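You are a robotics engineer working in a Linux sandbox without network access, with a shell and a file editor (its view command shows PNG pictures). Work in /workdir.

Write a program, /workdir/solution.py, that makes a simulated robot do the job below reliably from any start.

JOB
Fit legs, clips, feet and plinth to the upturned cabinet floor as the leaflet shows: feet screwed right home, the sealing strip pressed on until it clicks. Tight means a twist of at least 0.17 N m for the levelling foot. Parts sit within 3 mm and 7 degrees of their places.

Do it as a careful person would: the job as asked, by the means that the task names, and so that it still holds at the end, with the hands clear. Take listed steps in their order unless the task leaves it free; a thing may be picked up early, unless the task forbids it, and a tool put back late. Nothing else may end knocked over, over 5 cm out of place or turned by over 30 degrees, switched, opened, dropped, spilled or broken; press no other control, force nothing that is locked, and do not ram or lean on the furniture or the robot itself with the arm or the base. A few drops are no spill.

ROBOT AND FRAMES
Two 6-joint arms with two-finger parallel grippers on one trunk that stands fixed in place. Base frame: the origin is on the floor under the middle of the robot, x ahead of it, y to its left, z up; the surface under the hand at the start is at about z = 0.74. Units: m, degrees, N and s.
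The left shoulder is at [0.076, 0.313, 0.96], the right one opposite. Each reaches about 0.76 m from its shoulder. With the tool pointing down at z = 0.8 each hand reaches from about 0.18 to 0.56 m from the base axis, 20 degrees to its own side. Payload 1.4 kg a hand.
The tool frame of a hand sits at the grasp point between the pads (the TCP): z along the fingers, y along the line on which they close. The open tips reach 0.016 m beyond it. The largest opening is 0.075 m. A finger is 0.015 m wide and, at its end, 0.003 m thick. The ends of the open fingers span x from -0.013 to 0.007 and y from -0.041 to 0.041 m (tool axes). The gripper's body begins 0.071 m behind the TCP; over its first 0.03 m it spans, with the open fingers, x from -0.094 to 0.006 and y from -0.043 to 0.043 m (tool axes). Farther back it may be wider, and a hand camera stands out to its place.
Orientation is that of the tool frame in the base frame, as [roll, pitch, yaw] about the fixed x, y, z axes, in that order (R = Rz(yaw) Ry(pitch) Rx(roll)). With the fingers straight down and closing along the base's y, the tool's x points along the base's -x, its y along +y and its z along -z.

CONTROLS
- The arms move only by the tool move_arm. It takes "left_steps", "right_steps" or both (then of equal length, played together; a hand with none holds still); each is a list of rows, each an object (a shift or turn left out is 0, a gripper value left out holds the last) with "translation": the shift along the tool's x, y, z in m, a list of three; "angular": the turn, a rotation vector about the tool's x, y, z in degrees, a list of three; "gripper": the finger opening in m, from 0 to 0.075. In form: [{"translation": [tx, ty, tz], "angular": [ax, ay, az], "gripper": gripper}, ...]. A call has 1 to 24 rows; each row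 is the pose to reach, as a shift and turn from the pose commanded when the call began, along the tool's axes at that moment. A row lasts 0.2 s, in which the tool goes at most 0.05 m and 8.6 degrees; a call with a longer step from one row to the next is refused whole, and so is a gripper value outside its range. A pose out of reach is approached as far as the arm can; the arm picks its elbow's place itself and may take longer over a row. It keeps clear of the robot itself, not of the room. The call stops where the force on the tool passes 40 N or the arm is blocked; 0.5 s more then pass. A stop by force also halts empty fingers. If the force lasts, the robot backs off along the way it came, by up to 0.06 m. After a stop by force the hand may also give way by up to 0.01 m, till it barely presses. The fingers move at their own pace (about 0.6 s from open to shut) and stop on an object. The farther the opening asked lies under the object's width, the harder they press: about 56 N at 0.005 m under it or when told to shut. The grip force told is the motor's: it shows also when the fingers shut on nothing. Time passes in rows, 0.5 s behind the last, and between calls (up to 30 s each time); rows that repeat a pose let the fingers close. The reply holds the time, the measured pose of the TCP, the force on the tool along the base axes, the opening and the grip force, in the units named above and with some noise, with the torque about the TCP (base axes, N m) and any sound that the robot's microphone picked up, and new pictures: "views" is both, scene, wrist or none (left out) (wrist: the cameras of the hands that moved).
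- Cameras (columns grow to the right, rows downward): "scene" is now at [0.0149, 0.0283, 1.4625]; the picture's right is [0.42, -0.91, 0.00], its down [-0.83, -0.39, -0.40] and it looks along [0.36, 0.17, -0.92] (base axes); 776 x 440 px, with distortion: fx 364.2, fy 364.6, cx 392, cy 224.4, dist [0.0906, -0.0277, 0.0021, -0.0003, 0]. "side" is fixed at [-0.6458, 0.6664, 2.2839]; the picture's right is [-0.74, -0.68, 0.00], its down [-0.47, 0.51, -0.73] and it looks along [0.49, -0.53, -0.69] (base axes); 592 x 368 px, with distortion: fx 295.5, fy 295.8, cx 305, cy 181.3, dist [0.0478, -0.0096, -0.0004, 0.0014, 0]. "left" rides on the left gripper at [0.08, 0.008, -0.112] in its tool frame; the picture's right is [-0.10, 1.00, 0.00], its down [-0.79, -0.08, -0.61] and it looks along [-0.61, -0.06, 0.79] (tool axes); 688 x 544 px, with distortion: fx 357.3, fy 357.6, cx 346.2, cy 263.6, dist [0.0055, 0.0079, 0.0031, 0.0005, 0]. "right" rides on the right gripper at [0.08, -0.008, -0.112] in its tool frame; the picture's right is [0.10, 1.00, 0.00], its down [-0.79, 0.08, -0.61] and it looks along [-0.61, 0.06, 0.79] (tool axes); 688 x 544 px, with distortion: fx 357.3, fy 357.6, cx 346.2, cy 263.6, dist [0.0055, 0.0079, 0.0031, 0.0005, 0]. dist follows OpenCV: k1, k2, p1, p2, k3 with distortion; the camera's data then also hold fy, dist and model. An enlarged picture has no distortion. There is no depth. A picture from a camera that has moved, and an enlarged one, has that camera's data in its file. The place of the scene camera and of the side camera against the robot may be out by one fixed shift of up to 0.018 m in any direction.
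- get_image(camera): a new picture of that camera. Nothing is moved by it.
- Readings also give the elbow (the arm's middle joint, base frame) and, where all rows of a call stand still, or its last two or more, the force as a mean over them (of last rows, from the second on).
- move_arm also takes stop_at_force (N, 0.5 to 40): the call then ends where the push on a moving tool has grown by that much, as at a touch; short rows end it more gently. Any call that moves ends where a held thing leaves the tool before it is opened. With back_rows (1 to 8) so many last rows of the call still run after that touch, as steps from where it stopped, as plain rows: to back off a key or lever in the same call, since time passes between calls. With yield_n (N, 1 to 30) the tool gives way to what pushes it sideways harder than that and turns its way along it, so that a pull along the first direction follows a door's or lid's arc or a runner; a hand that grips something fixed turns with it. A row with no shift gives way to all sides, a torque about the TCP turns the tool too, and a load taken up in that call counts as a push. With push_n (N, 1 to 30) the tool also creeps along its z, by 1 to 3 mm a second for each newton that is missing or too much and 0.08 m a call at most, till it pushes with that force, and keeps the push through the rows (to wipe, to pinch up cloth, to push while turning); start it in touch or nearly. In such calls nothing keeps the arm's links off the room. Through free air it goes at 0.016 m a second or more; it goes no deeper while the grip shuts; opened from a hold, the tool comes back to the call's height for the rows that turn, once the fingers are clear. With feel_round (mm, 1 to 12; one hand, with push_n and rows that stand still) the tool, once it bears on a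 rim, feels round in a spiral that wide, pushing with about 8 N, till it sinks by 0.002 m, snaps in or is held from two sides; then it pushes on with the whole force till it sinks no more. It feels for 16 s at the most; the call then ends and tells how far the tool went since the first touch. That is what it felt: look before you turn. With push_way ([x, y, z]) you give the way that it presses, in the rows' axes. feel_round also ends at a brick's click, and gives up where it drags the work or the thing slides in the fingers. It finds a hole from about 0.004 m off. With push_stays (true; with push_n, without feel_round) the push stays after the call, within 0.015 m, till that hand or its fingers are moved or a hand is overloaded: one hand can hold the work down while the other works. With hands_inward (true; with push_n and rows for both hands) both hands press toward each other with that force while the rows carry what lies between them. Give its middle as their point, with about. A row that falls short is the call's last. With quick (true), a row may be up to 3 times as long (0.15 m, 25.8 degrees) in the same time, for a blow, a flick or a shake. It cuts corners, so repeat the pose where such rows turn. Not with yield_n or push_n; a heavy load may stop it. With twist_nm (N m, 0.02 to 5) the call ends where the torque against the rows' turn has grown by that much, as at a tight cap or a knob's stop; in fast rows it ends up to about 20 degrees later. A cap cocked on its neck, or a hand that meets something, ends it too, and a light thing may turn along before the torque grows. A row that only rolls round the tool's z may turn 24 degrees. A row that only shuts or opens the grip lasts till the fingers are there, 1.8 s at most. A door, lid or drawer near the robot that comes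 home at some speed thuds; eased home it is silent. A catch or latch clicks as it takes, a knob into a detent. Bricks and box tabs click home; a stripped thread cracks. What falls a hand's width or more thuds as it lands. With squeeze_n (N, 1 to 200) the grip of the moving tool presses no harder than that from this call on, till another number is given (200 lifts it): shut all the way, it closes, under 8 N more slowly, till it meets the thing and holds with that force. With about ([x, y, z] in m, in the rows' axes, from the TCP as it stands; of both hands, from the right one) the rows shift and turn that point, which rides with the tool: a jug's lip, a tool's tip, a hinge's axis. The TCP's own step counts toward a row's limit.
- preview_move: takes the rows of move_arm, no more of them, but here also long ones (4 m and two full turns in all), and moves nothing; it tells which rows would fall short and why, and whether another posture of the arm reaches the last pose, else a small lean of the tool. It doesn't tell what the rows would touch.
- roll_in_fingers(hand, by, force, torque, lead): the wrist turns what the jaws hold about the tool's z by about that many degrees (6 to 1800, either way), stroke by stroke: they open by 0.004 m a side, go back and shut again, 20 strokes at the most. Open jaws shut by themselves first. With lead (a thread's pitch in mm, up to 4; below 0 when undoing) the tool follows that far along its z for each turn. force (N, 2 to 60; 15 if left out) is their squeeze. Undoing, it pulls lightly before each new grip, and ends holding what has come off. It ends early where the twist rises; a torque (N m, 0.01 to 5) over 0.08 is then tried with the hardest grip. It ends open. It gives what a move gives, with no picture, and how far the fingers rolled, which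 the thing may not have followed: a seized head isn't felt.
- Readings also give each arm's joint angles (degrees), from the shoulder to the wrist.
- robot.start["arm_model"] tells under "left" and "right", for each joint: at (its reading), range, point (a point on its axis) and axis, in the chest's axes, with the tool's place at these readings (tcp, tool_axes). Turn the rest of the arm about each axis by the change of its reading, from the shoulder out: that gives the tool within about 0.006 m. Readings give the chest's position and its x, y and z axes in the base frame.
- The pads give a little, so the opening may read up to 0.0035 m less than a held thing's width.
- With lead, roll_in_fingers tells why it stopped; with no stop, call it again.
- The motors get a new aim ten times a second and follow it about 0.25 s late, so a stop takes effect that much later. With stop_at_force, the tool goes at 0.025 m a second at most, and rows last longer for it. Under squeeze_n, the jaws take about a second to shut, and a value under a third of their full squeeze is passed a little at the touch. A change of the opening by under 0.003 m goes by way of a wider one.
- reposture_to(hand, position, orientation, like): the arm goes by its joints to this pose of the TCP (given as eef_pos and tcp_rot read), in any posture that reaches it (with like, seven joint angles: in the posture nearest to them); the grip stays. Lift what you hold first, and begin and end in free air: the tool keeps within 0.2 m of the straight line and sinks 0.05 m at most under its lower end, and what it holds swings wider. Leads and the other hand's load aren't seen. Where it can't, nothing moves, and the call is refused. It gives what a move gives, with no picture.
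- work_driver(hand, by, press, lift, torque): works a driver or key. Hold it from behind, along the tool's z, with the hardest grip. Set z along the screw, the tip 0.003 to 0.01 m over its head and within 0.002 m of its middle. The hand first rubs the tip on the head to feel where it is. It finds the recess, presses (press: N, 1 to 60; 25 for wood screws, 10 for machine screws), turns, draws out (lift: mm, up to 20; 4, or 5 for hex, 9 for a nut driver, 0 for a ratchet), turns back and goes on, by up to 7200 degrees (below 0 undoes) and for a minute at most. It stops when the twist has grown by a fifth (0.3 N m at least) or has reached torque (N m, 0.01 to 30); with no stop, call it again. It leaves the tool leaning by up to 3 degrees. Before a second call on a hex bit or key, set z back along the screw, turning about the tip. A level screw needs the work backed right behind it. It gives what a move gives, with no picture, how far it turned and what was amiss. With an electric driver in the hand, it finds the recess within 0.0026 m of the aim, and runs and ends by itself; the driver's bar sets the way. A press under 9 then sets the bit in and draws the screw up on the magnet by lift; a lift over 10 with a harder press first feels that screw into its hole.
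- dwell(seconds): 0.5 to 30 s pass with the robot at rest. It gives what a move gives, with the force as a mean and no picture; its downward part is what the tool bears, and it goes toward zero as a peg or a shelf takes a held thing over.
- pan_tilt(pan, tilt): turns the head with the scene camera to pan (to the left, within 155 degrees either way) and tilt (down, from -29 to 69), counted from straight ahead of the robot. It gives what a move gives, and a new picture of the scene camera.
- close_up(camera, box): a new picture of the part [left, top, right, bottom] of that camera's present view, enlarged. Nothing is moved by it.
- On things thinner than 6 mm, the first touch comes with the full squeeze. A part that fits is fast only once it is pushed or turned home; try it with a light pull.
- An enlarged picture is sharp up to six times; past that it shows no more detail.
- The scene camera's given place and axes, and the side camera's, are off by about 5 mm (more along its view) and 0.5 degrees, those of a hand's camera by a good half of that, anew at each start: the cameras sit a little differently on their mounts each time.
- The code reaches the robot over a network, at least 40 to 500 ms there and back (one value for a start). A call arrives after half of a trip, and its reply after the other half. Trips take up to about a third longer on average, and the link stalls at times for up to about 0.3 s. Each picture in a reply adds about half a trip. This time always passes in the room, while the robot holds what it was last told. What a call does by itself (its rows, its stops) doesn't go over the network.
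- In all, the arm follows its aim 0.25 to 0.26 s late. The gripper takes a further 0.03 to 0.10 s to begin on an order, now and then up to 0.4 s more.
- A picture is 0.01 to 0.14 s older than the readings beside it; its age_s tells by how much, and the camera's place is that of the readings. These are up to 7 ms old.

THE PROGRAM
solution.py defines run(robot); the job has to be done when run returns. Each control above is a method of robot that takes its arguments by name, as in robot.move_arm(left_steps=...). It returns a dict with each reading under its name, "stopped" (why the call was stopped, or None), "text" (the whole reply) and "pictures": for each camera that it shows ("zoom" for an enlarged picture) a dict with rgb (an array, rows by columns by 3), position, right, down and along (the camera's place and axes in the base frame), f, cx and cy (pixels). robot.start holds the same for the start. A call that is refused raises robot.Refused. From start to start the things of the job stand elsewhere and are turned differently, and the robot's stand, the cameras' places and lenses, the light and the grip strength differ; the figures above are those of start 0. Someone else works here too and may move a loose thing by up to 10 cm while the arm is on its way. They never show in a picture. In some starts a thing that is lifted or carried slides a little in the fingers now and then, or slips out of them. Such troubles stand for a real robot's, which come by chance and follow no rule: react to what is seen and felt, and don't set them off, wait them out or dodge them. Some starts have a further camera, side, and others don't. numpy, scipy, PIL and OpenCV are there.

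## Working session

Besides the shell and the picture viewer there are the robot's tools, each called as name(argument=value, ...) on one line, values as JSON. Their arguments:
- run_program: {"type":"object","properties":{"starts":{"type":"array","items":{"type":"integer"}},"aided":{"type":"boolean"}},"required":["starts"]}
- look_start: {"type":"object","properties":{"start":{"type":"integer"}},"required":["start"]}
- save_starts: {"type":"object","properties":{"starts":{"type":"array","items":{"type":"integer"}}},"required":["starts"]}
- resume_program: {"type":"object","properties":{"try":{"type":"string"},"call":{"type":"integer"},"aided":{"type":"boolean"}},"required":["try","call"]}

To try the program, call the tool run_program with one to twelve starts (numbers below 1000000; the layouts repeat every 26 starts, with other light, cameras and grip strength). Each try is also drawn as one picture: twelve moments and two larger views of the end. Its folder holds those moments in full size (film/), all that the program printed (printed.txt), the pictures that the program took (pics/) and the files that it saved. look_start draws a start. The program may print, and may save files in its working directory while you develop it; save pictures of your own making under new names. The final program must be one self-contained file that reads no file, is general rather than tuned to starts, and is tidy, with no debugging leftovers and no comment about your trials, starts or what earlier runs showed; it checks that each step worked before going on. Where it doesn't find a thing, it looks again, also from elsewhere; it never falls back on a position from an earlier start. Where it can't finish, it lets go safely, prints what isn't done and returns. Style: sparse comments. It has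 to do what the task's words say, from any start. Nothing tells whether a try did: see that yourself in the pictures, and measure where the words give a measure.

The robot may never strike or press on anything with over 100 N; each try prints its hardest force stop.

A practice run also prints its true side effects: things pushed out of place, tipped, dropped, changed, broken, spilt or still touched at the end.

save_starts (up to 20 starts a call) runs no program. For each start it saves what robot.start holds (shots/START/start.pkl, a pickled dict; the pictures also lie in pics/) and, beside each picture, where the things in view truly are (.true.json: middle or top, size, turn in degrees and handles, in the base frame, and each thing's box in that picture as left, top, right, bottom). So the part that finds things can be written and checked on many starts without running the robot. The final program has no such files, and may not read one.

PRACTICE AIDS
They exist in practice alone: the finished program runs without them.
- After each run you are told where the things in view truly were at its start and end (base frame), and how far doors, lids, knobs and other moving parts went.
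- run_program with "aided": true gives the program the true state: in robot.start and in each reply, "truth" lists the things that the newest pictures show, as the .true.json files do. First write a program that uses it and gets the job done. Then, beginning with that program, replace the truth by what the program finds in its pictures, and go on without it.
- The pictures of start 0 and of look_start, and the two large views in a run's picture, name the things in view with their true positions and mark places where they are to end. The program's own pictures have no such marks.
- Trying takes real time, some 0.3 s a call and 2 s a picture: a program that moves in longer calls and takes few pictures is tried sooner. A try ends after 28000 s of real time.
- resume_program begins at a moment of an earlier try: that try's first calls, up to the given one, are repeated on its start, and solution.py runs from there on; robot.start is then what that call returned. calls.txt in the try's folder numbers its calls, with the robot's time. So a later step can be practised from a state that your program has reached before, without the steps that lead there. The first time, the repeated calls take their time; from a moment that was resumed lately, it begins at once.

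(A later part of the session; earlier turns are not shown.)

```bash
cd /workdir; ls; wc -l src/*; cat src/job.py
```

```text
build.sh
exp
out
pics
runs
shots
solution.py
src
src_018
src_019
src_020
src_021
src_023
start0
tools
   323 src/arm.py
   291 src/find.py
   116 src/geo.py
   658 src/job.py
   120 src/parts.py
   303 src/plan.py
   171 src/shape.py
   289 src/vision.py
   343 src/world.py
  2614 total


# ---------------------------------------------------------------- choosing what to do

STANDS = {LEG: [I3, I3] + [ry(94) @ rz(turn) for turn in range(0, 360, 90)], CLIP: [I3, ry(180)], FOOT: [I3], PLINTH: [I3],
          STRIP: [I3, rx(90), rx(-90)]}
EASY, SCOOP_OPEN = 18, 0.06
MEETINGS = np.array([(0.36, -0.05, 1.0), (0.36, 0.08, 1.0), (0.43, 0.0, 1.02), (0.4, 0.05, 0.95)])


def on_brackets(part):
    return part.shape is PLINTH and part.pose[2, 1] < -0.8


class Planner:
    """Weighs the ways to take a part up and bring it to a slot: straight, by setting it down, or from hand to hand."""

    def __init__(self, world):
        self.world, self.shunned = world, []

    def costs(self, arm, poses, widths, terrain, rise=0.05, openings=None):
        """The costs of any array of tool poses; those like a pose that gave trouble are dearer."""
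        flat = poses.reshape(-1, 4, 4)
        widths = np.broadcast_to(widths, poses.shape[:-2]).ravel()
        costs = pose_costs(arm, flat, widths, widths + PLAY_ROOM if openings is None else np.ravel(openings), terrain, rise)
        costs += 8 * np.maximum((root(arm.hand)[1] - flat[:, 1, 3]) * -SIDE[arm.hand], 0)
        for T in (T for other, T in self.shunned if other is arm):
            apart = np.linalg.norm((flat - T)[:, :3] / [0.5, 0.5, 0.5, 0.04], axis=(1, 2))
            costs += 6 * np.exp(-apart ** 2)
        return costs.reshape(poses.shape[:-2])

    def fitting(self, arm, slot, poses, widths, terrain):
        askew = (poses[..., 0, 3] / 0.03) ** 2 * (slot.shape is PLINTH)
        return askew + self.costs(arm, slot.pose @ poses, widths, terrain, max(slot.way_in[0, 2], 50) * MM)

    def finishes(self, shape, slots, terrain):
        """For each arm and usual grasp, the cost of fitting a part that is held so."""
        grasps, finishes = usual_grasps(shape), {}
        for arm in self.world.arms.values():
            costs = [self.fitting(arm, slot, grasps.poses, grasps.widths, terrain)[alike(shape)] for slot in slots]
            finishes[arm] = grasps.costs + (np.min(costs, (0, 1)) if slots else np.inf)
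        return finishes

    def rests(self, shape, terrain, finishes):
        """Poses in which a part can be set down on a free, flat spot, and what it costs to go on from there."""
        count, grasps, middle = 150000 if shape.radius > 0.1 else 3000, usual_grasps(shape), self.world.floor.pose[1, 3]
        poses = np.tile(np.eye(4), (count, 1, 1))
        poses[:, :3, :3] = Rotation.from_rotvec(DICE.uniform(0, 360, (count, 1)) * UP, True).as_matrix() @ DICE.choice(STANDS[shape], count)
        poses[:, :2, 3] = DICE.uniform((0.2, middle - 0.45), (0.62, middle + 0.45), (count, 2))
        for points in (surface(shape, 0.1), surface(shape)):
            spots = carried(poses, points)
            top = terrain.height(spots, 6).max(1)
            poses[:, 2, 3] += top - spots[..., 2].min(1)
            on_table = (spots[..., :2] > self.world.extent[0] + 0.03).all((1, 2))
            poses = poses[on_table & (top - terrain.height(spots).min(1) < MM) & (top < TABLE_Z + 0.02)]
        poses = poses[fewest(DICE.random(len(poses)) / np.exp(-abs(poses[:, 1, 3] - middle) / 0.15), 250)]
        onward = np.full(len(poses), 60.0)
        for arm, finish in finishes.items():
            some = fewest(finish + DICE.random(len(finish)) * 3, 70)
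            again = self.costs(arm, poses[:, None] @ grasps.poses[some], grasps.widths[some], terrain)
            onward = np.minimum(onward, (again + finish[some]).min(1, initial=np.inf))
        for part in self.world.loose():
            onward += 5 * np.exp(-(np.linalg.norm(poses[:, :3, 3] - part.middle, axis=-1) / 0.07) ** 2)
        return poses, onward + 4

    def meeting(self, shape, giver, grasp, width, terrain, finishes):
        """The cost of handing a part over, its pose for that, and the grasp of the hand that takes it."""
        taker, grasps = giver.partner, usual_grasps(shape)
        finish = np.minimum(finishes[taker], finishes[giver] + 20)
        hand = Solids([Frame(grasp, None, HAND)] + [Frame(grasp @ at(0, side * (width + more) / 2 / MM), None, finger.shape)
                                                   for side, finger in zip((-1, 1), giver.fingers) for more in (0, 0.02)])
        some = fewest(finish, 500)
        points = carried(grasps.poses[some], hand_points(grasps.widths[some], grasps.widths[some] + 0.02))
        clear = np.min([hand.distance((points - back * grasps.poses[some, None, :3, 2]).reshape(-1, 3), 0.04)
                        .reshape(points.shape[:2]).min(1) for back in (0, 0.03)], 0)
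        costs = np.where(clear > 0.004, finish[some] + 0.05 / np.maximum(clear, MM), np.inf)
        best = fewest(costs + DICE.random(len(costs)), 50)
        some, costs = some[best], costs[best]
        poses = np.tile(np.eye(4), (2500, 1, 1))
        poses[:, :3, :3] = Rotation.random(len(poses), random_state=DICE).as_matrix()
        poses[:, :3, 3] = DICE.choice(MEETINGS, len(poses)) - poses[:, :3, :3] @ shape.middle

        def strain(arm, tools):
            room = np.minimum(arm.roughly(tools)[1], arm.roughly(tools @ at(z=-60))[1])
            return np.where(room > 6, 25 / np.maximum(room, 6), np.inf)

        given = strain(giver, poses @ grasp)
        poses, given = poses[fewest(given, 600)], given[fewest(given, 600)]
        costs = given[:, None] + strain(taker, poses[:, None] @ grasps.poses[some]) + costs
        for i, j in zip(*np.unravel_index(fewest(costs.ravel(), 400), costs.shape)):
            tools = poses[i] @ np.array([grasp, grasps.poses[some[j]], grasps.poses[some[j]] @ at(z=-55)])
            given, *taking = carried(tools, hand_points(OPEN, OPEN))
            held, (ours, *theirs) = apply(poses[i], surface(shape)), map(Arm.bones, (giver, taker, taker), tools)
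            apart = min(cdist(ours, np.vstack(theirs)).min() - 0.06, cdist(ours, np.vstack([held, *taking])).min(),
                        cdist(np.vstack(theirs), np.vstack([held, given])).min())
            if apart > 0.08 and terrain.room(np.vstack([held, given, *taking]), 0.024) > 0:
                return costs[i, j] + 6, poses[i], grasps[some[j]]
        return np.inf, None, None

    def taking(self, arm, part, grasps, terrain, near=None):
        """What it costs to get the fingers round a part; for the arm that is near, turning the hand counts too."""
        tools = part.pose @ grasps.starts
        costs = self.costs(arm, tools, grasps.widths, terrain, openings=grasps.openings)
        if arm is near:
            costs += np.linalg.norm(tools[:, :3, :3] - arm.pose[:3, :3], axis=(1, 2)).clip(0, 0.7) * 6 - 4
        return costs

    def odd_takes(self, part, terrain, near):
        """For each arm the best odd grasps, with the cost of taking them. More are drawn while they are few."""
        takes = {arm: usual_grasps(part.shape)[:0] for arm in self.world.arms.values()}
        for seed in range(12):
            odd = odd_grasps(part, terrain, seed)
            for arm in takes:
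                some = odd.dearer(self.taking(arm, part, odd, terrain, near)).best(1500)
                play = some.play(part.shape)
                takes[arm] += some[play > 0].dearer(3 * (0.003 / play[play > 0]) ** 2)
            if sum(len(some.costs) for some in takes.values()) > 400:
                break
        return [(arm, some.best(200)) for arm, some in takes.items()]

    def pick(self, part, slots, near=None, straight=False):
        """The cost, the arm and the grasp of the best way to take a part up."""
        shape, terrain, options = part.shape, self.world.terrain(part), [(np.inf, None, None)]
        finishes, usual, takes = self.finishes(shape, slots, terrain), usual_grasps(shape), []

        def consider(arm, grasps, onward):
            options.extend(((grasps.costs + onward)[i], arm, grasps[i]) for i in fewest(grasps.costs + onward, 1))

        for arm in finishes:
            takes.append((arm, usual.dearer(self.taking(arm, part, usual, terrain, near))))
            consider(*takes[-1], finishes[arm] - usual.costs)
        if min(option[0] for option in options) > EASY and not straight:
            rests, onward = self.rests(shape, terrain, finishes)
            for arm, grasps in self.odd_takes(part, terrain, near):
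                takes.append((arm, grasps))
                for slot in slots:
                    poses = np.array(SAME[shape][::1 + 2 * (shape is FOOT)])[:, None] @ grasps.poses
                    consider(arm, grasps, self.fitting(arm, slot, poses, grasps.widths, terrain).min(0))
            for arm, grasps in takes:
                grasps = grasps.best(40, 2)
                puts = self.costs(arm, rests[:, None] @ grasps.poses, grasps.widths, terrain) + onward[:, None]
                consider(arm, grasps, puts.min(0, initial=np.inf))
                grasps = grasps[:12:2]
                consider(arm, grasps, [self.meeting(shape, arm, *way, terrain, finishes)[0] for way in zip(grasps.poses, grasps.widths)])
        return min(options, key=lambda option: option[0])

    def scoop(self, part):
        """For a plinth that lies on its brackets: the arm, its way to get one fingertip under an edge, and the grasp."""
        terrain, points, options = self.world.terrain(part), hand_points(SCOOP_OPEN, SCOOP_OPEN), [(np.inf, None, None, None)]
        for arm, edge, x, dip, flip in itertools.product(self.world.arms.values(), (0, 100), range(-60, 61, 5),
                                                         range(27, 43, 3), (0, 180)):
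            way, corner = unit((50 - edge) * part.pose[:3, 2] * [1, 1, 0]), apply(part.pose, np.array([x, 0, edge]) * MM)
            R, low = np.stack([np.cross(UP, way), UP, way], 1) @ rx(dip), terrain.height(corner + 0.012 * way) + 0.0046
            under = np.clip(corner[2] - low, 0.005, 0.01) / math.tan(math.radians(dip))
            T = pose(R, [*(corner + under * way)[:2], low]) @ pose(None, [0, SCOOP_OPEN / 2, 0] - TIP) @ pose(rz(flip))
            before = shifted(T, -0.005 * way)
            path = np.array([shifted(before @ at(z=-30), 0.04 * UP), before @ at(z=-30), before, shifted(T, 0.002 * way - MM * UP)])
            g, room = arm.roughly(np.array([*path, shifted(T, 0.07 * UP)]))
            if room.min() <= 3 or terrain.room(arm.motor(g), 0.012).min() < 0:
                continue
            if (free := terrain.room(carried(np.array([*path[1:3], T]), points), NEED).min()) >= 0:
                inside = under / math.cos(math.radians(dip)) / MM - TIP[2] / MM
                grasps = [at(x, -8, abs(edge - 20)) @ pose(ry(1.8 * edge) @ rz(turn)) @ at(z=inside - 20) for turn in (0, 180)]
                grasp = min(grasps, key=lambda grasp: gap(part.pose @ grasp, T)[1])
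                options.append((dip / 4 + (x / 35) ** 2 + 12 / room.min() + 0.008 / (free + MM), arm, path, grasp))
        return min(options, key=lambda option: option[0])[1:]

    def nudge(self, part):
        """The arm that can push a lying plinth away from the board, its pose beside the edge, and the push."""
        world, terrain = self.world, self.world.terrain(part)
        near, far = sorted(apply(part.pose, np.array([(0, -8, 0), (0, -8, 100)]) * MM),
                           key=lambda edge: abs(edge[1] - world.floor.pose[1, 3]))
        way, across = unit((far - near) * [1, 1, 0]), apply(part.pose, part.shape.corners)[:, 1]
        space = world.extent[1, 1] - across.max() if way[1] > 0 else across.min() - world.extent[0, 1]
        push = (0.014 + min(space + 0.012, 0.04)) * way
        tools = np.array([pose(rz(heading(way) + turn) @ rx(lean) @ ry(180 - tilt), near - 0.014 * way) @ pose(None, -TIP)
                          for turn, lean, tilt in itertools.product((-90, 90), range(-40, 41, 10), range(-45, 46, 15))])
        costs = {arm: self.costs(arm, np.array([tools, pose(None, push) @ tools]), 0.0, terrain).sum(0)
                 for arm in world.arms.values()}
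        arm = min(costs, key=lambda arm: costs[arm].min())
        if space < 0 or not np.isfinite(costs[arm].min()):
            raise Trouble('no finger fits under the plinth')
        return arm, tools[costs[arm].argmin()], push

    def stroke(self, foot):
        """The arm that can turn a foot farthest in one stroke, its grasp at the start, and the stroke's angle."""
        terrain, options = self.world.terrain(foot), []
        for arm, tilt in itertools.product(self.world.arms.values(), range(-60, 61, 10)):
            grasps = np.array([at(z=24) @ pose(rz(-turn) @ ry(180 - tilt)) @ at(z=-3) for turn in range(0, 360, 6)])
            tools = pose(None, foot.pose[:3, 3]) @ grasps
            good = np.tile((self.costs(arm, tools, 0.055, terrain, 0.04) < 11) & (arm.roughly(tools)[1] > 7), 2)
            for first, grasp in enumerate(grasps):
                span = 6 * (np.append(good[first:first + 40], False).argmin() - 1)
                options.append((span * (1 - abs(tilt) / 200), arm, grasp, span))
        _, arm, grasp, span = max(options, key=lambda option: option[0])
        if span < 30:
            raise Trouble('no hand can turn the foot')
        return arm, grasp, span


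# ---------------------------------------------------------------- the job

THREAD, PITCH, FREE_TURN, TIGHT = 9.0, 3.0, 1000, 0.45
STAGES = {LEG: (20.5, 8, -3), CLIP: (77, 64, 50, 38, 27, 13, -3), FOOT: (9.5, -3), PLINTH: (31.5, 19, 8, -4), STRIP: (14.5, -2)}
PECKS = np.array([(0, 0, 0), (0, 1, 0), (0, -1, 0), (1, 0, 1), (-1, 0, -1), (0, 0.4, -1), (0, -0.4, 1)])
PECK_SIZE = {LEG: (3, 3, 3), CLIP: (2, 2, 4), FOOT: (3, 3, 0), PLINTH: (2, 1.3, 0.6), STRIP: (0, 1.2, 0.5)}


class Slot:
    """A part's place on the floor. It is lowered there through the stages (mm); a foot or strip is then made fast."""

    def __init__(self, world, shape, seat):
        self.world, self.shape, self.seat, self.stages = world, shape, seat, STAGES[shape]
        # The plinth's brackets have to come in under the feet.
        self.step, aside = (2, -12) if shape is PLINTH else (3, 0)
        top = self.stages[0] + 3 * self.step
        self.way_in = np.array([(0, 2 * aside, self.stages[0] + 18), (0, aside, top + 1), (0, 0, top)])
        self.fill(None)

    def fill(self, part):
        self.part, self.done = part, part is not None and self.shape not in (FOOT, STRIP)
        self.turned, self.free_turn, self.clicked = 0.0, 0, False
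        if part is not None:
            part.put(self.pose, self.world.floor)

    @property
    def pose(self):
        return self.world.floor.pose @ self.seat @ at(z=THREAD * (self.shape is FOOT))

    def holds(self, part):
        offset = apply(inv(self.pose), part.middle) / MM - part.shape.middle / MM
< truncated lines 258-385 >
...grip_force, arm.force)  #D
        if not 0.012 < arm.width < 0.032:
            raise Trouble('the fingers did not shut on the plinth as they should')
        arm.hold(part, grasp)
        arm.exit = [shifted(T, 0.075 * UP)]
        arm.withdraw(views='wrist')
        world.check_load(arm)

    def nudge(self, part, studies):
        arm, T, _ = self.planner.nudge(part)
        self.world.park(arm.partner)
        self.world.travel(arm, shifted(T, 0.045 * UP), 0.0, views='wrist')
        self.world.examine(arm, part, studies)
        pusher, T, push = self.planner.nudge(part)
        if pusher is arm and arm.is_near(shifted(T, 0.045 * UP)):
            arm.exit = [shifted(T, 0.045 * UP)]
            arm.steer([shifted(T, rise * MM * UP) for rise in (33, 26, 19, 12)], TIP)
            arm.line(T, 0.004, rest=0)
            arm.line(shifted(T, push), 0.004)
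            part.local = shifted(part.local, push - 0.011 * unit(push))
            arm.exit = [shifted(T, 0.6 * push + 0.045 * UP), shifted(T, 0.6 * push)]
            arm.withdraw()

    def deliver(self, arm, slots):
        world, planner, part = self.world, self.planner, arm.load
        terrain, shape = world.terrain(), part.shape
        world.park(arm.partner)
        slots = [slot for slot in slots if slot.shape is shape and slot.part is None]
        same, options = np.array(SAME[shape]), []
        for slot in slots * (arm.mishaps < 2):
            costs = planner.fitting(arm, slot, same @ arm.grasp, arm.width + 0.002, terrain)
            options.append((costs.min(), self.insert, slot, same[costs.argmin()]))
        if min([option[0] for option in options], default=np.inf) > 16:
            finishes = planner.finishes(shape, slots, terrain)
            rests, onward = planner.rests(shape, terrain, finishes)
            costs = planner.costs(arm, rests @ arm.grasp, arm.width + 0.002, terrain) + onward
            costs += (4 + 10 * arm.mishaps) * np.linalg.norm(rests[:, :3, 3] - part.pose[:3, 3], axis=1)
            if len(rests):
                options.append((costs.min(), self.set_down, rests[costs.argmin()]))
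            if slots and arm.mishaps < 2:
                cost, *meeting = planner.meeting(shape, arm, arm.grasp, arm.width, terrain, finishes)
                options.append((cost, self.hand_over, *meeting))
        cost, action, *how = min(options, key=lambda option: option[0], default=(np.inf, None))
        LOG('DELIVER', NAME[shape], arm.hand, [(o[1].__name__, round(float(o[0]), 1)) for o in options])  #D
        if not np.isfinite(cost):
            raise Trouble(f'no place for the {NAME[shape]}')
        action(arm, *how)

    def confirm(self, arm, doubtful=False):
        if not self.world.check_load(arm, doubtful):
            raise Trouble(f'the {NAME[arm.load.shape]} is not seen in the hand')

    def release(self, arm):
        """Lets the part go where it is, and lifts the hand."""
        part, arm.load, T = arm.load, None, arm.pose
        part.put(part.pose)
        arm.exit, arm.trim = [shifted(T, 0.055 * way_out(T))], np.zeros(6)
        arm.follow([T])
        arm.grip(arm.width + PLAY_ROOM + 0.003)
        arm.withdraw(views='wrist')

    def set_down(self, arm, rest):
        part, self.attempt = arm.load, (arm, rest @ arm.grasp)
        self.world.travel(arm, shifted(rest, 0.045 * UP) @ inv(part.local), views='wrist')
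        seen, arm.exit = self.world.check_load(arm), [arm.pose]
        if seen:
            arm.line(shifted(rest, 0.008 * UP) @ inv(part.local))
            arm.line(shifted(rest, -0.002 * UP) @ inv(part.local), 0.003)
        else:
            with contextlib.suppress(Stopped):
                arm.line(shifted(rest, -0.01 * UP) @ inv(part.local), 0.003, stop_at_force=7)
        self.release(arm)

    def hand_over(self, giver, meeting, grasp):
        world, part, taker = self.world, giver.load, giver.partner
        world.travel(giver, meeting @ inv(part.local), views='wrist')
        self.confirm(giver, part.shape is PLINTH)
        if turn_between(part.shape, part.pose, meeting) > 25 or giver.mishaps > 1:
            return
        world.travel(taker, part.pose @ grasp.poses @ at(z=-55), OPEN, views='wrist')
        taker.exit, view, held = [taker.pose], world.look(taker), part.local
        part.expect(round_middle(part, 1.5, 4))
        share, _ = world.refit([view], part, 2 * part.spread)
        seen, part.local = part.pose, held
        T = (seen if share > 0.35 else part.pose) @ grasp.poses
        taker.line(T @ at(z=-35), grip=grasp.widths + 0.02, rest=0)
        taker.steer([T @ at(z=-30), T @ at(z=-25)], TIP)
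        taker.line(T, 0.007)
        LOG('reach', tw(T, taker.pose), taker.force)  #D
        self.shut(taker, part, grasp)
        giver.load, giver.exit, taker.exit = None, [giver.pose @ at(z=-60)], []
        giver.grip(giver.width + 0.02)
        giver.withdraw()
        world.park(giver)
        world.check_load(taker)

    def insert(self, arm, slot, same):
        """Brings the part over its slot, looks twice, lowers it and lets go, and looks again."""
        world, part = self.world, arm.load
        self.attempt = arm, slot.pose @ same @ arm.grasp

        def tool(x, y, rise, turn=0.0):
            return slot.pose @ at(x, y, rise) @ pose(rz(turn)) @ same @ inv(part.local)

        hovers = [tool(*slot.way_in[0])]
        if part.shape is LEG:
            around = np.array([tool(*slot.way_in[0] + rz(turn) @ [55, 0, 0]) for turn in range(0, 360, 45)])
            hovers += list(around[self.planner.costs(arm, around, arm.width, world.terrain(), 0.02) < 12])
        world.travel(arm, max(hovers, key=lambda T: world.clearness(arm, part, T)), views='wrist')
        self.confirm(arm, part.shape is PLINTH)
        if gap(part.pose @ inv(same), slot.pose)[1] > 12 or arm.mishaps > 1:
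            return
        arm.exit = [tool(*spot) for spot in slot.way_in]
        for T in arm.exit[:-1]:
            arm.line(T, 0.008, rest=0)
        arm.line(arm.exit[-1], 0.005, views='wrist')
        if part.shape is LEG:
            world.look(arm)
        else:
            self.confirm(arm)
        arm.heard = ''
        self.lower(arm, slot, tool, apply(part.local @ inv(same), np.zeros(3)))
        clicked = 'snap' in arm.heard
        self.release(arm)
        views = world.views_of(arm, part)
        part.put(slot.pose @ same)
        part.expect(spreads(1.5, (0.8, 0.8, 5)) if part.shape is not LEG else spreads(1, (0.5, 0.5, 1.5)))
        share, _ = world.refit(views, part, spreads(2, (2, 2, 6)))
        if share < 0.45 or not slot.holds(part):
            raise Trouble(f'the {NAME[part.shape]} is not in its place')
        slot.fill(part)
        slot.clicked, slot.free_turn = clicked, FREE_TURN
        LOG('FITTED', NAME[part.shape], TRUTH(part))  #D

    def lower(self, arm, slot, tool, point):
        """Lowers the part stage by stage; where it stands on a rim, it tries again a little to the side."""
        shape, aim = slot.shape, np.zeros(3)
        for stage, (clear, rise) in enumerate(zip(slot.stages, slot.stages[1:])):
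            for x, y, turn in aim + PECKS * PECK_SIZE[shape]:
                for _ in range(2 * (stage == 0 or (aim != (x, y, turn)).any())):
                    miss = arm.steer([tool(x, y, clear + steps * slot.step, turn) for steps in (3, 2, 1, 0)], point)
                    LOG('  entry', miss * 1e3, 'F', arm.force)  #D
                    free = arm.force[2]
                    if np.linalg.norm(miss[:2]) < 1.3 * MM:
                        break
                arm.line(tool(x, y, rise, turn), 0.003)
                place = apply(inv(slot.pose) @ arm.pose, point) / MM
                LOG('  stage', rise, np.array([x, y, turn]), place, 'F', arm.force, 'M', arm.moment, HEARD(arm))  #D
                if rise < 0:
                    sunk = place[2] < (3 if shape is FOOT else 5)
                else:
                    sunk = place[2] < rise + 5 and (arm.force[2] < free + 9 or shape is PLINTH)
                if sunk:
                    aim = np.array([x, y, turn])
                    break
            else:
                raise Trouble(f'the {NAME[shape]} does not go in')
        if abs(place[1]) > 3.5 and shape in (PLINTH, STRIP):
            raise Trouble(f'the {NAME[shape]} went down beside its place')

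    def screw(self, slot):
        """Turns a foot in strokes, the last bit in small steps, until the twist shows that it is tight."""
        world, foot, wary, tight = self.world, slot.part, False, False
        arm, grasp, span = self.planner.stroke(foot)
        LOG('SCREW', arm.hand, span, 'tilt %.0f' % angle(grasp[:3, 2], -UP))  #D

        def tool(turn, press=1.2):
            return pose(rz(-turn), foot.pose[:3, 3] - (press + PITCH * turn / 360) * MM * UP) @ grasp

        self.attempt = arm, tool(0)
        world.park(arm.partner)
        world.travel(arm, tool(0, -35), 0.066, views='wrist')
        world.look(arm)
        while not tight:
            arm.exit = [tool(0, -40)]
            arm.line(tool(0, 0), 0.008, views='wrist')
            world.look(arm)
            arm.settle(tool(0, 0), within=MM)
            arm.grip(0.0)
            if not 0.043 < arm.width < 0.052:
                raise Trouble('the fingers did not shut on the foot as they should')
            start, brisk = arm.pose, 0 if wary else int(np.clip(slot.free_turn - slot.turned, 0, span))
            try:
                arm.follow([tool(turn) for turn in range(0, brisk + 1, 6)], **({'twist_nm': 0.22} if brisk else {}))
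                for turn in range(brisk + 3, span + 1, 3):
                    arm.follow([tool(turn)])
                    if tight := arm.moment[2] > TIGHT:
                        break
                wary = False
            except Stopped:
                wary = True
            turn = (20 - heading((arm.pose @ inv(start))[:3, 0])) % 360 - 20
            slot.turned += turn
            LOG('  stroke %.0f total %.0f' % (turn, slot.turned), 'w %.1f' % (arm.width * 1e3), 'F', arm.force, 'M', arm.moment, arm.reply['stopped'], HEARD(arm))  #D
            foot.local = slot.seat @ at(z=max(THREAD - PITCH * slot.turned / 360, 0))
            arm.exit = [shifted(arm.pose, 0.04 * UP)]
            arm.grip(0.066)
            if arm.adrift:
                arm.anchor()
            if slot.turned > 2 * FREE_TURN and not tight:
                slot.turned = slot.free_turn = 0
                raise Trouble('the foot does not go down its thread')
            world.floor.spread = world.floor.spread + level(*((2, 4) if wary or tight else (0.3, 0.7)))
            if not tight:
                arm.follow([tool(back, -PITCH * back / 360) for back in np.arange(max(turn, 0), -1, -6)], rest=0)
        arm.withdraw(views='wrist')
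        view, foot.local = world.look(arm), slot.seat
        foot.expect(spreads(1, (0.5, 0.5, 4)))
        share, _ = world.refit([view], foot, spreads(1, (1, 1, 4)))
        if share < 0.45 or foot.local[2, 3] - slot.seat[2, 3] > 0.0025:
            raise Trouble('the foot is not right home')
        foot.local, slot.done = slot.seat, True
        LOG('TIGHT', TRUTH(foot))  #D

    def click(self, slot):
        """Presses the strip on with shut fingers, in the middle and toward its ends."""
        world, terrain, heights = self.world, self.world.terrain(), []
        for x in (0, -90, 90):
            tools = np.array([slot.pose @ at(x, 0, 14) @ pose(rz(turn) @ ry(180 - tilt)) @ pose(None, -TIP)
                              for turn in range(0, 360, 15) for tilt in (0, -15, 15, -30, 30)])
            costs = {arm: self.planner.costs(arm, pose(None, 0.012 * UP) @ tools, 0.0, terrain) + 20 * (1 + tools[:, 2, 2])
                     for arm in world.arms.values()}
            arm = min(costs, key=lambda arm: costs[arm].min())
            T = tools[costs[arm].argmin()]
            self.attempt, arm.heard = (arm, T), ''
            world.park(arm.partner)
            world.travel(arm, shifted(T, 0.03 * UP), 0.0, views='wrist')
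            world.look(arm)
            arm.exit = [shifted(T, 0.03 * UP)]
            arm.steer([shifted(T, rise * MM * UP) for rise in (18, 13, 8)], TIP)
            arm.line(T, 0.003)
            for force in (10, 18, 26, 32):
                arm.press(T, -force * UP, TIP)
                LOG('  press', x, force, tw(T, arm.pose), 'F', arm.force, HEARD(arm))  #D
                slot.clicked |= 'snap' in arm.heard
                if slot.clicked and force > 15:
                    break
            heights.append((apply(arm.pose, TIP) - apply(T, TIP))[2])
            arm.line(T)
            arm.withdraw()
        slot.done = slot.clicked or max(heights) < 0.5 * MM
        if not slot.done:
            raise Trouble('the sealing strip does not click')

    def recover(self):
        """Brings the hands back into free air after a trouble."""
        self.planner.shunned += [self.attempt] * (self.attempt is not None)
        self.attempt = None
        for arm in self.world.arms.values():
            part, arm.load = arm.load, None
            arm.grip(0.0 if part else arm.width + (PLAY_ROOM + 0.003) * (arm.grip_force > 3))
            if part and arm.width > 0.006:
                arm.load, arm.mishaps = part, arm.mishaps + 1
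            elif part:
                self.world.parts.remove(part)
            arm.withdraw()

    def stand_back(self):
        """Sets down whatever a hand still holds, and takes the hands away."""
        for arm in 3 * list(self.world.arms.values()):
            try:
                if arm.load is not None or arm.exit or arm.adrift:
                    self.recover()
                if arm.load is not None:
                    self.deliver(arm, [])
                self.world.park(arm)
            except (Trouble, self.world.robot.Refused) as trouble:
                print('Trouble:', trouble)

    def run(self):
        troubles, unsure, shaken = 0, self.world.floor is None, False
        for _ in range(150):
            try:
                if shaken:
                    self.recover()
                    shaken = False
                if unsure and not self.world.laden or all(slot.done for slot in self.slots):
                    self.take_stock()
                    unsure = False
                if all(slot.done for slot in self.slots):
                    break
                CHECKPOINT(self)  #D
                self.attempt = None
                self.advance()
            except (Trouble, self.world.robot.Refused) as trouble:
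                print('Trouble:', trouble)
                ONTROUBLE(self)  #D
                troubles, unsure, shaken = troubles + 1, True, True
                if troubles > PATIENCE:
                    break
        self.stand_back()
        left = [NAME[slot.shape] for slot in self.slots if not slot.done]
        print('Not done: ' + ', '.join(left) if left else 'All parts are fitted.')


PATIENCE = 25


def run(robot):
    Job(robot).run()
```

```bash
cd /workdir; sed -n 205,345p src/job.py
```

```text
PECKS = np.array([(0, 0, 0), (0, 1, 0), (0, -1, 0), (1, 0, 1), (-1, 0, -1), (0, 0.4, -1), (0, -0.4, 1)])
PECK_SIZE = {LEG: (3, 3, 3), CLIP: (2, 2, 4), FOOT: (3, 3, 0), PLINTH: (2, 1.3, 0.6), STRIP: (0, 1.2, 0.5)}


class Slot:
    """A part's place on the floor. It is lowered there through the stages (mm); a foot or strip is then made fast."""

    def __init__(self, world, shape, seat):
        self.world, self.shape, self.seat, self.stages = world, shape, seat, STAGES[shape]
        # The plinth's brackets have to come in under the feet.
        self.step, aside = (2, -12) if shape is PLINTH else (3, 0)
        top = self.stages[0] + 3 * self.step
        self.way_in = np.array([(0, 2 * aside, self.stages[0] + 18), (0, aside, top + 1), (0, 0, top)])
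        self.fill(None)

    def fill(self, part):
        self.part, self.done = part, part is not None and self.shape not in (FOOT, STRIP)
        self.turned, self.free_turn, self.clicked = 0.0, 0, False
        if part is not None:
            part.put(self.pose, self.world.floor)

    @property
    def pose(self):
        return self.world.floor.pose @ self.seat @ at(z=THREAD * (self.shape is FOOT))

    def holds(self, part):
        offset = apply(inv(self.pose), part.middle) / MM - part.shape.middle / MM
        low, high = {FOOT: (-THREAD - 3, 8), STRIP: (-3, 9)}.get(self.shape, (-3, 3))
        return (np.linalg.norm(offset[:2]) < 3 and low < offset[2] < high
                and turn_between(self.shape, part.pose, self.pose) < 7 + 3 * (self.shape is FOOT))


class Job:
    def __init__(self, robot):
        self.world = World(robot)
        self.planner = Planner(self.world)
        self.slots, self.attempt = [], None
        for shape, seats in ((LEG, [at(x, y, LEG_SEAT) for x, y in SOCKETS]),
                             (CLIP, [at(x, y, LEG_SEAT + CLIP_SEAT) for x, y in SOCKETS[:2]]),
                             (FOOT, [at(x, y, LEG_SEAT + FOOT_SEAT) for x, y in SOCKETS]),
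                             (PLINTH, [PLINTH_SEAT]), (STRIP, [PLINTH_SEAT @ STRIP_SEAT])):
            self.slots += [Slot(self.world, shape, seat) for seat in seats]

    def take_stock(self):
        self.world.survey()
        for slot in self.slots:
            if slot.part not in self.world.parts:
                slot.fill(next((part for part in self.world.loose(slot.shape) if slot.holds(part)), None))

    def advance(self):
        """Does the next step in the leaflet's order."""
        shape = next(slot.shape for slot in self.slots if not slot.done)
        slots = [slot for slot in self.slots if slot.shape is shape and not slot.done]
        started = [slot for slot in slots if slot.part is not None]
        if self.world.laden:
            self.deliver(self.world.laden, slots)
        elif started:
            (self.screw if shape is FOOT else self.click)(started[0])
        elif self.world.loose(shape):
            for arm in self.world.arms.values():
                arm.mishaps = 0
            self.fetch(self.world.loose(shape), slots)
        else:
            raise Trouble(f'no {NAME[shape]} is to be seen')

    def fetch(self, parts, slots):
        """Takes up the handiest of these parts, or else a part that is in its way."""
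        world, planner, shape = self.world, self.planner, parts[0].shape
        for straight in (True, False):
            (cost, arm, _), part = min(((planner.pick(part, slots, straight=straight), part) for part in parts),
                                       key=lambda plan: plan[0][0])
            if cost <= EASY or on_brackets(part):
                break
        if not np.isfinite(cost):
            arm = min(world.arms.values(), key=lambda arm: np.linalg.norm(part.middle - root(arm.hand)))
        LOG('FETCH', NAME[shape], part.middle, arm.hand, 'cost %.1f' % cost, TRUTH(part))  #D
        studies, near = world.visit(arm, part), None
        if on_brackets(part):
            return self.scoop(part, studies)

        def above():
            return shifted(part.pose @ grasp.starts, 0.05 * way_out(part.pose @ grasp.starts))

        for _ in range(6):
            cost, arm, grasp = planner.pick(part, slots, near)
            if not np.isfinite(cost):
                neighbours = world.neighbours(part, 0.08)
                if not slots or not neighbours:
                    raise Trouble(f'no way to take up the {NAME[shape]}')
                return self.fetch([neighbours[DICE.integers(len(neighbours))]], [])
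            self.attempt, ease = (arm, part.pose @ grasp.starts), planner.taking(arm, part, grasp, world.terrain(part))
            LOG('plan', arm.hand, 'cost %.1f' % cost, 'grasp', grasp.poses[:3, 3] * 1e3, 'w %.0f/%.0f' % (grasp.widths * 1e3, grasp.openings * 1e3), 'tilt in part %.0f world %.0f' % (angle(grasp.poses[:3, 2], -UP), angle(above()[:3, 2], -UP)), 'take %.1f' % ease)  #D
            if near is not arm or not arm.is_near(above()):
                world.park(arm.partner)
                world.travel(arm, above(), OPEN, views='wrist')
                world.examine(arm, part, studies)
            if arm.is_near(above()) and planner.taking(arm, part, grasp, world.terrain(part)) < ease + 4:
                return self.take(arm, part, grasp)
            near = arm
        raise Trouble(f'the {NAME[shape]} does not hold still')

    def take(self, arm, part, grasp):
        T = part.pose @ grasp.starts
        above, *steps = (shifted(T, rise * MM * way_out(T)) for rise in (50, 33, 28, 23))
        arm.line(above, grip=grasp.openings, rest=0)
        arm.exit = [above]
        arm.steer(steps, TIP)
        free = arm.force
        arm.line(T, 0.006)
        if np.linalg.norm(arm.force - free) < 4:
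            arm.settle(T, TIP, within=0.0015)
        LOG('at', tw(T, arm.pose), arm.force)  #D
        if np.linalg.norm(arm.pose[:3, 3] - T[:3, 3]) > 0.006:
            raise Trouble(f'the fingers did not get round the {NAME[part.shape]}')
        self.shut(arm, part, grasp)
        spots = apply(part.pose, surface(part.shape))
        buried = (self.world.terrain().height(spots, 2) - spots[:, 2]).max()
        arm.exit = [shifted(arm.pose, np.clip(buried + 0.015, 0.045, 0.1) * UP)]
        for slot in self.slots:
            if slot.shape is part.shape is PLINTH and gap(part.pose, slot.pose)[0] < 0.04:
                arm.exit = [pose(part.pose[:3, :3], apply(slot.pose, spot * MM)) @ grasp.poses for spot in slot.way_in]
        arm.withdraw(views='wrist')
        self.world.check_load(arm)

    def shut(self, arm, part, grasp):
        arm.grip(0.0)
        LOG('shut %.1f of %.1f' % (arm.width * 1e3, grasp.widths * 1e3), arm.grip_force, arm.force)  #D
        low, high = (0.018, grasp.openings - MM) if part.shape is LEG else (grasp.widths - 0.005, grasp.widths + 0.004)
        if not low < arm.width < high:
            raise Trouble(f'the fingers did not shut on the {NAME[part.shape]} as they should')
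        arm.hold(part, grasp.poses)

    def scoop(self, part, studies):
        world, near = self.world, None
        for _ in range(5):
            arm, path, grasp = self.planner.scoop(part)
            if arm is None:
                return self.nudge(part, studies)
            if arm is near and arm.is_near(path[0]):
                break
            world.park(arm.partner)
```

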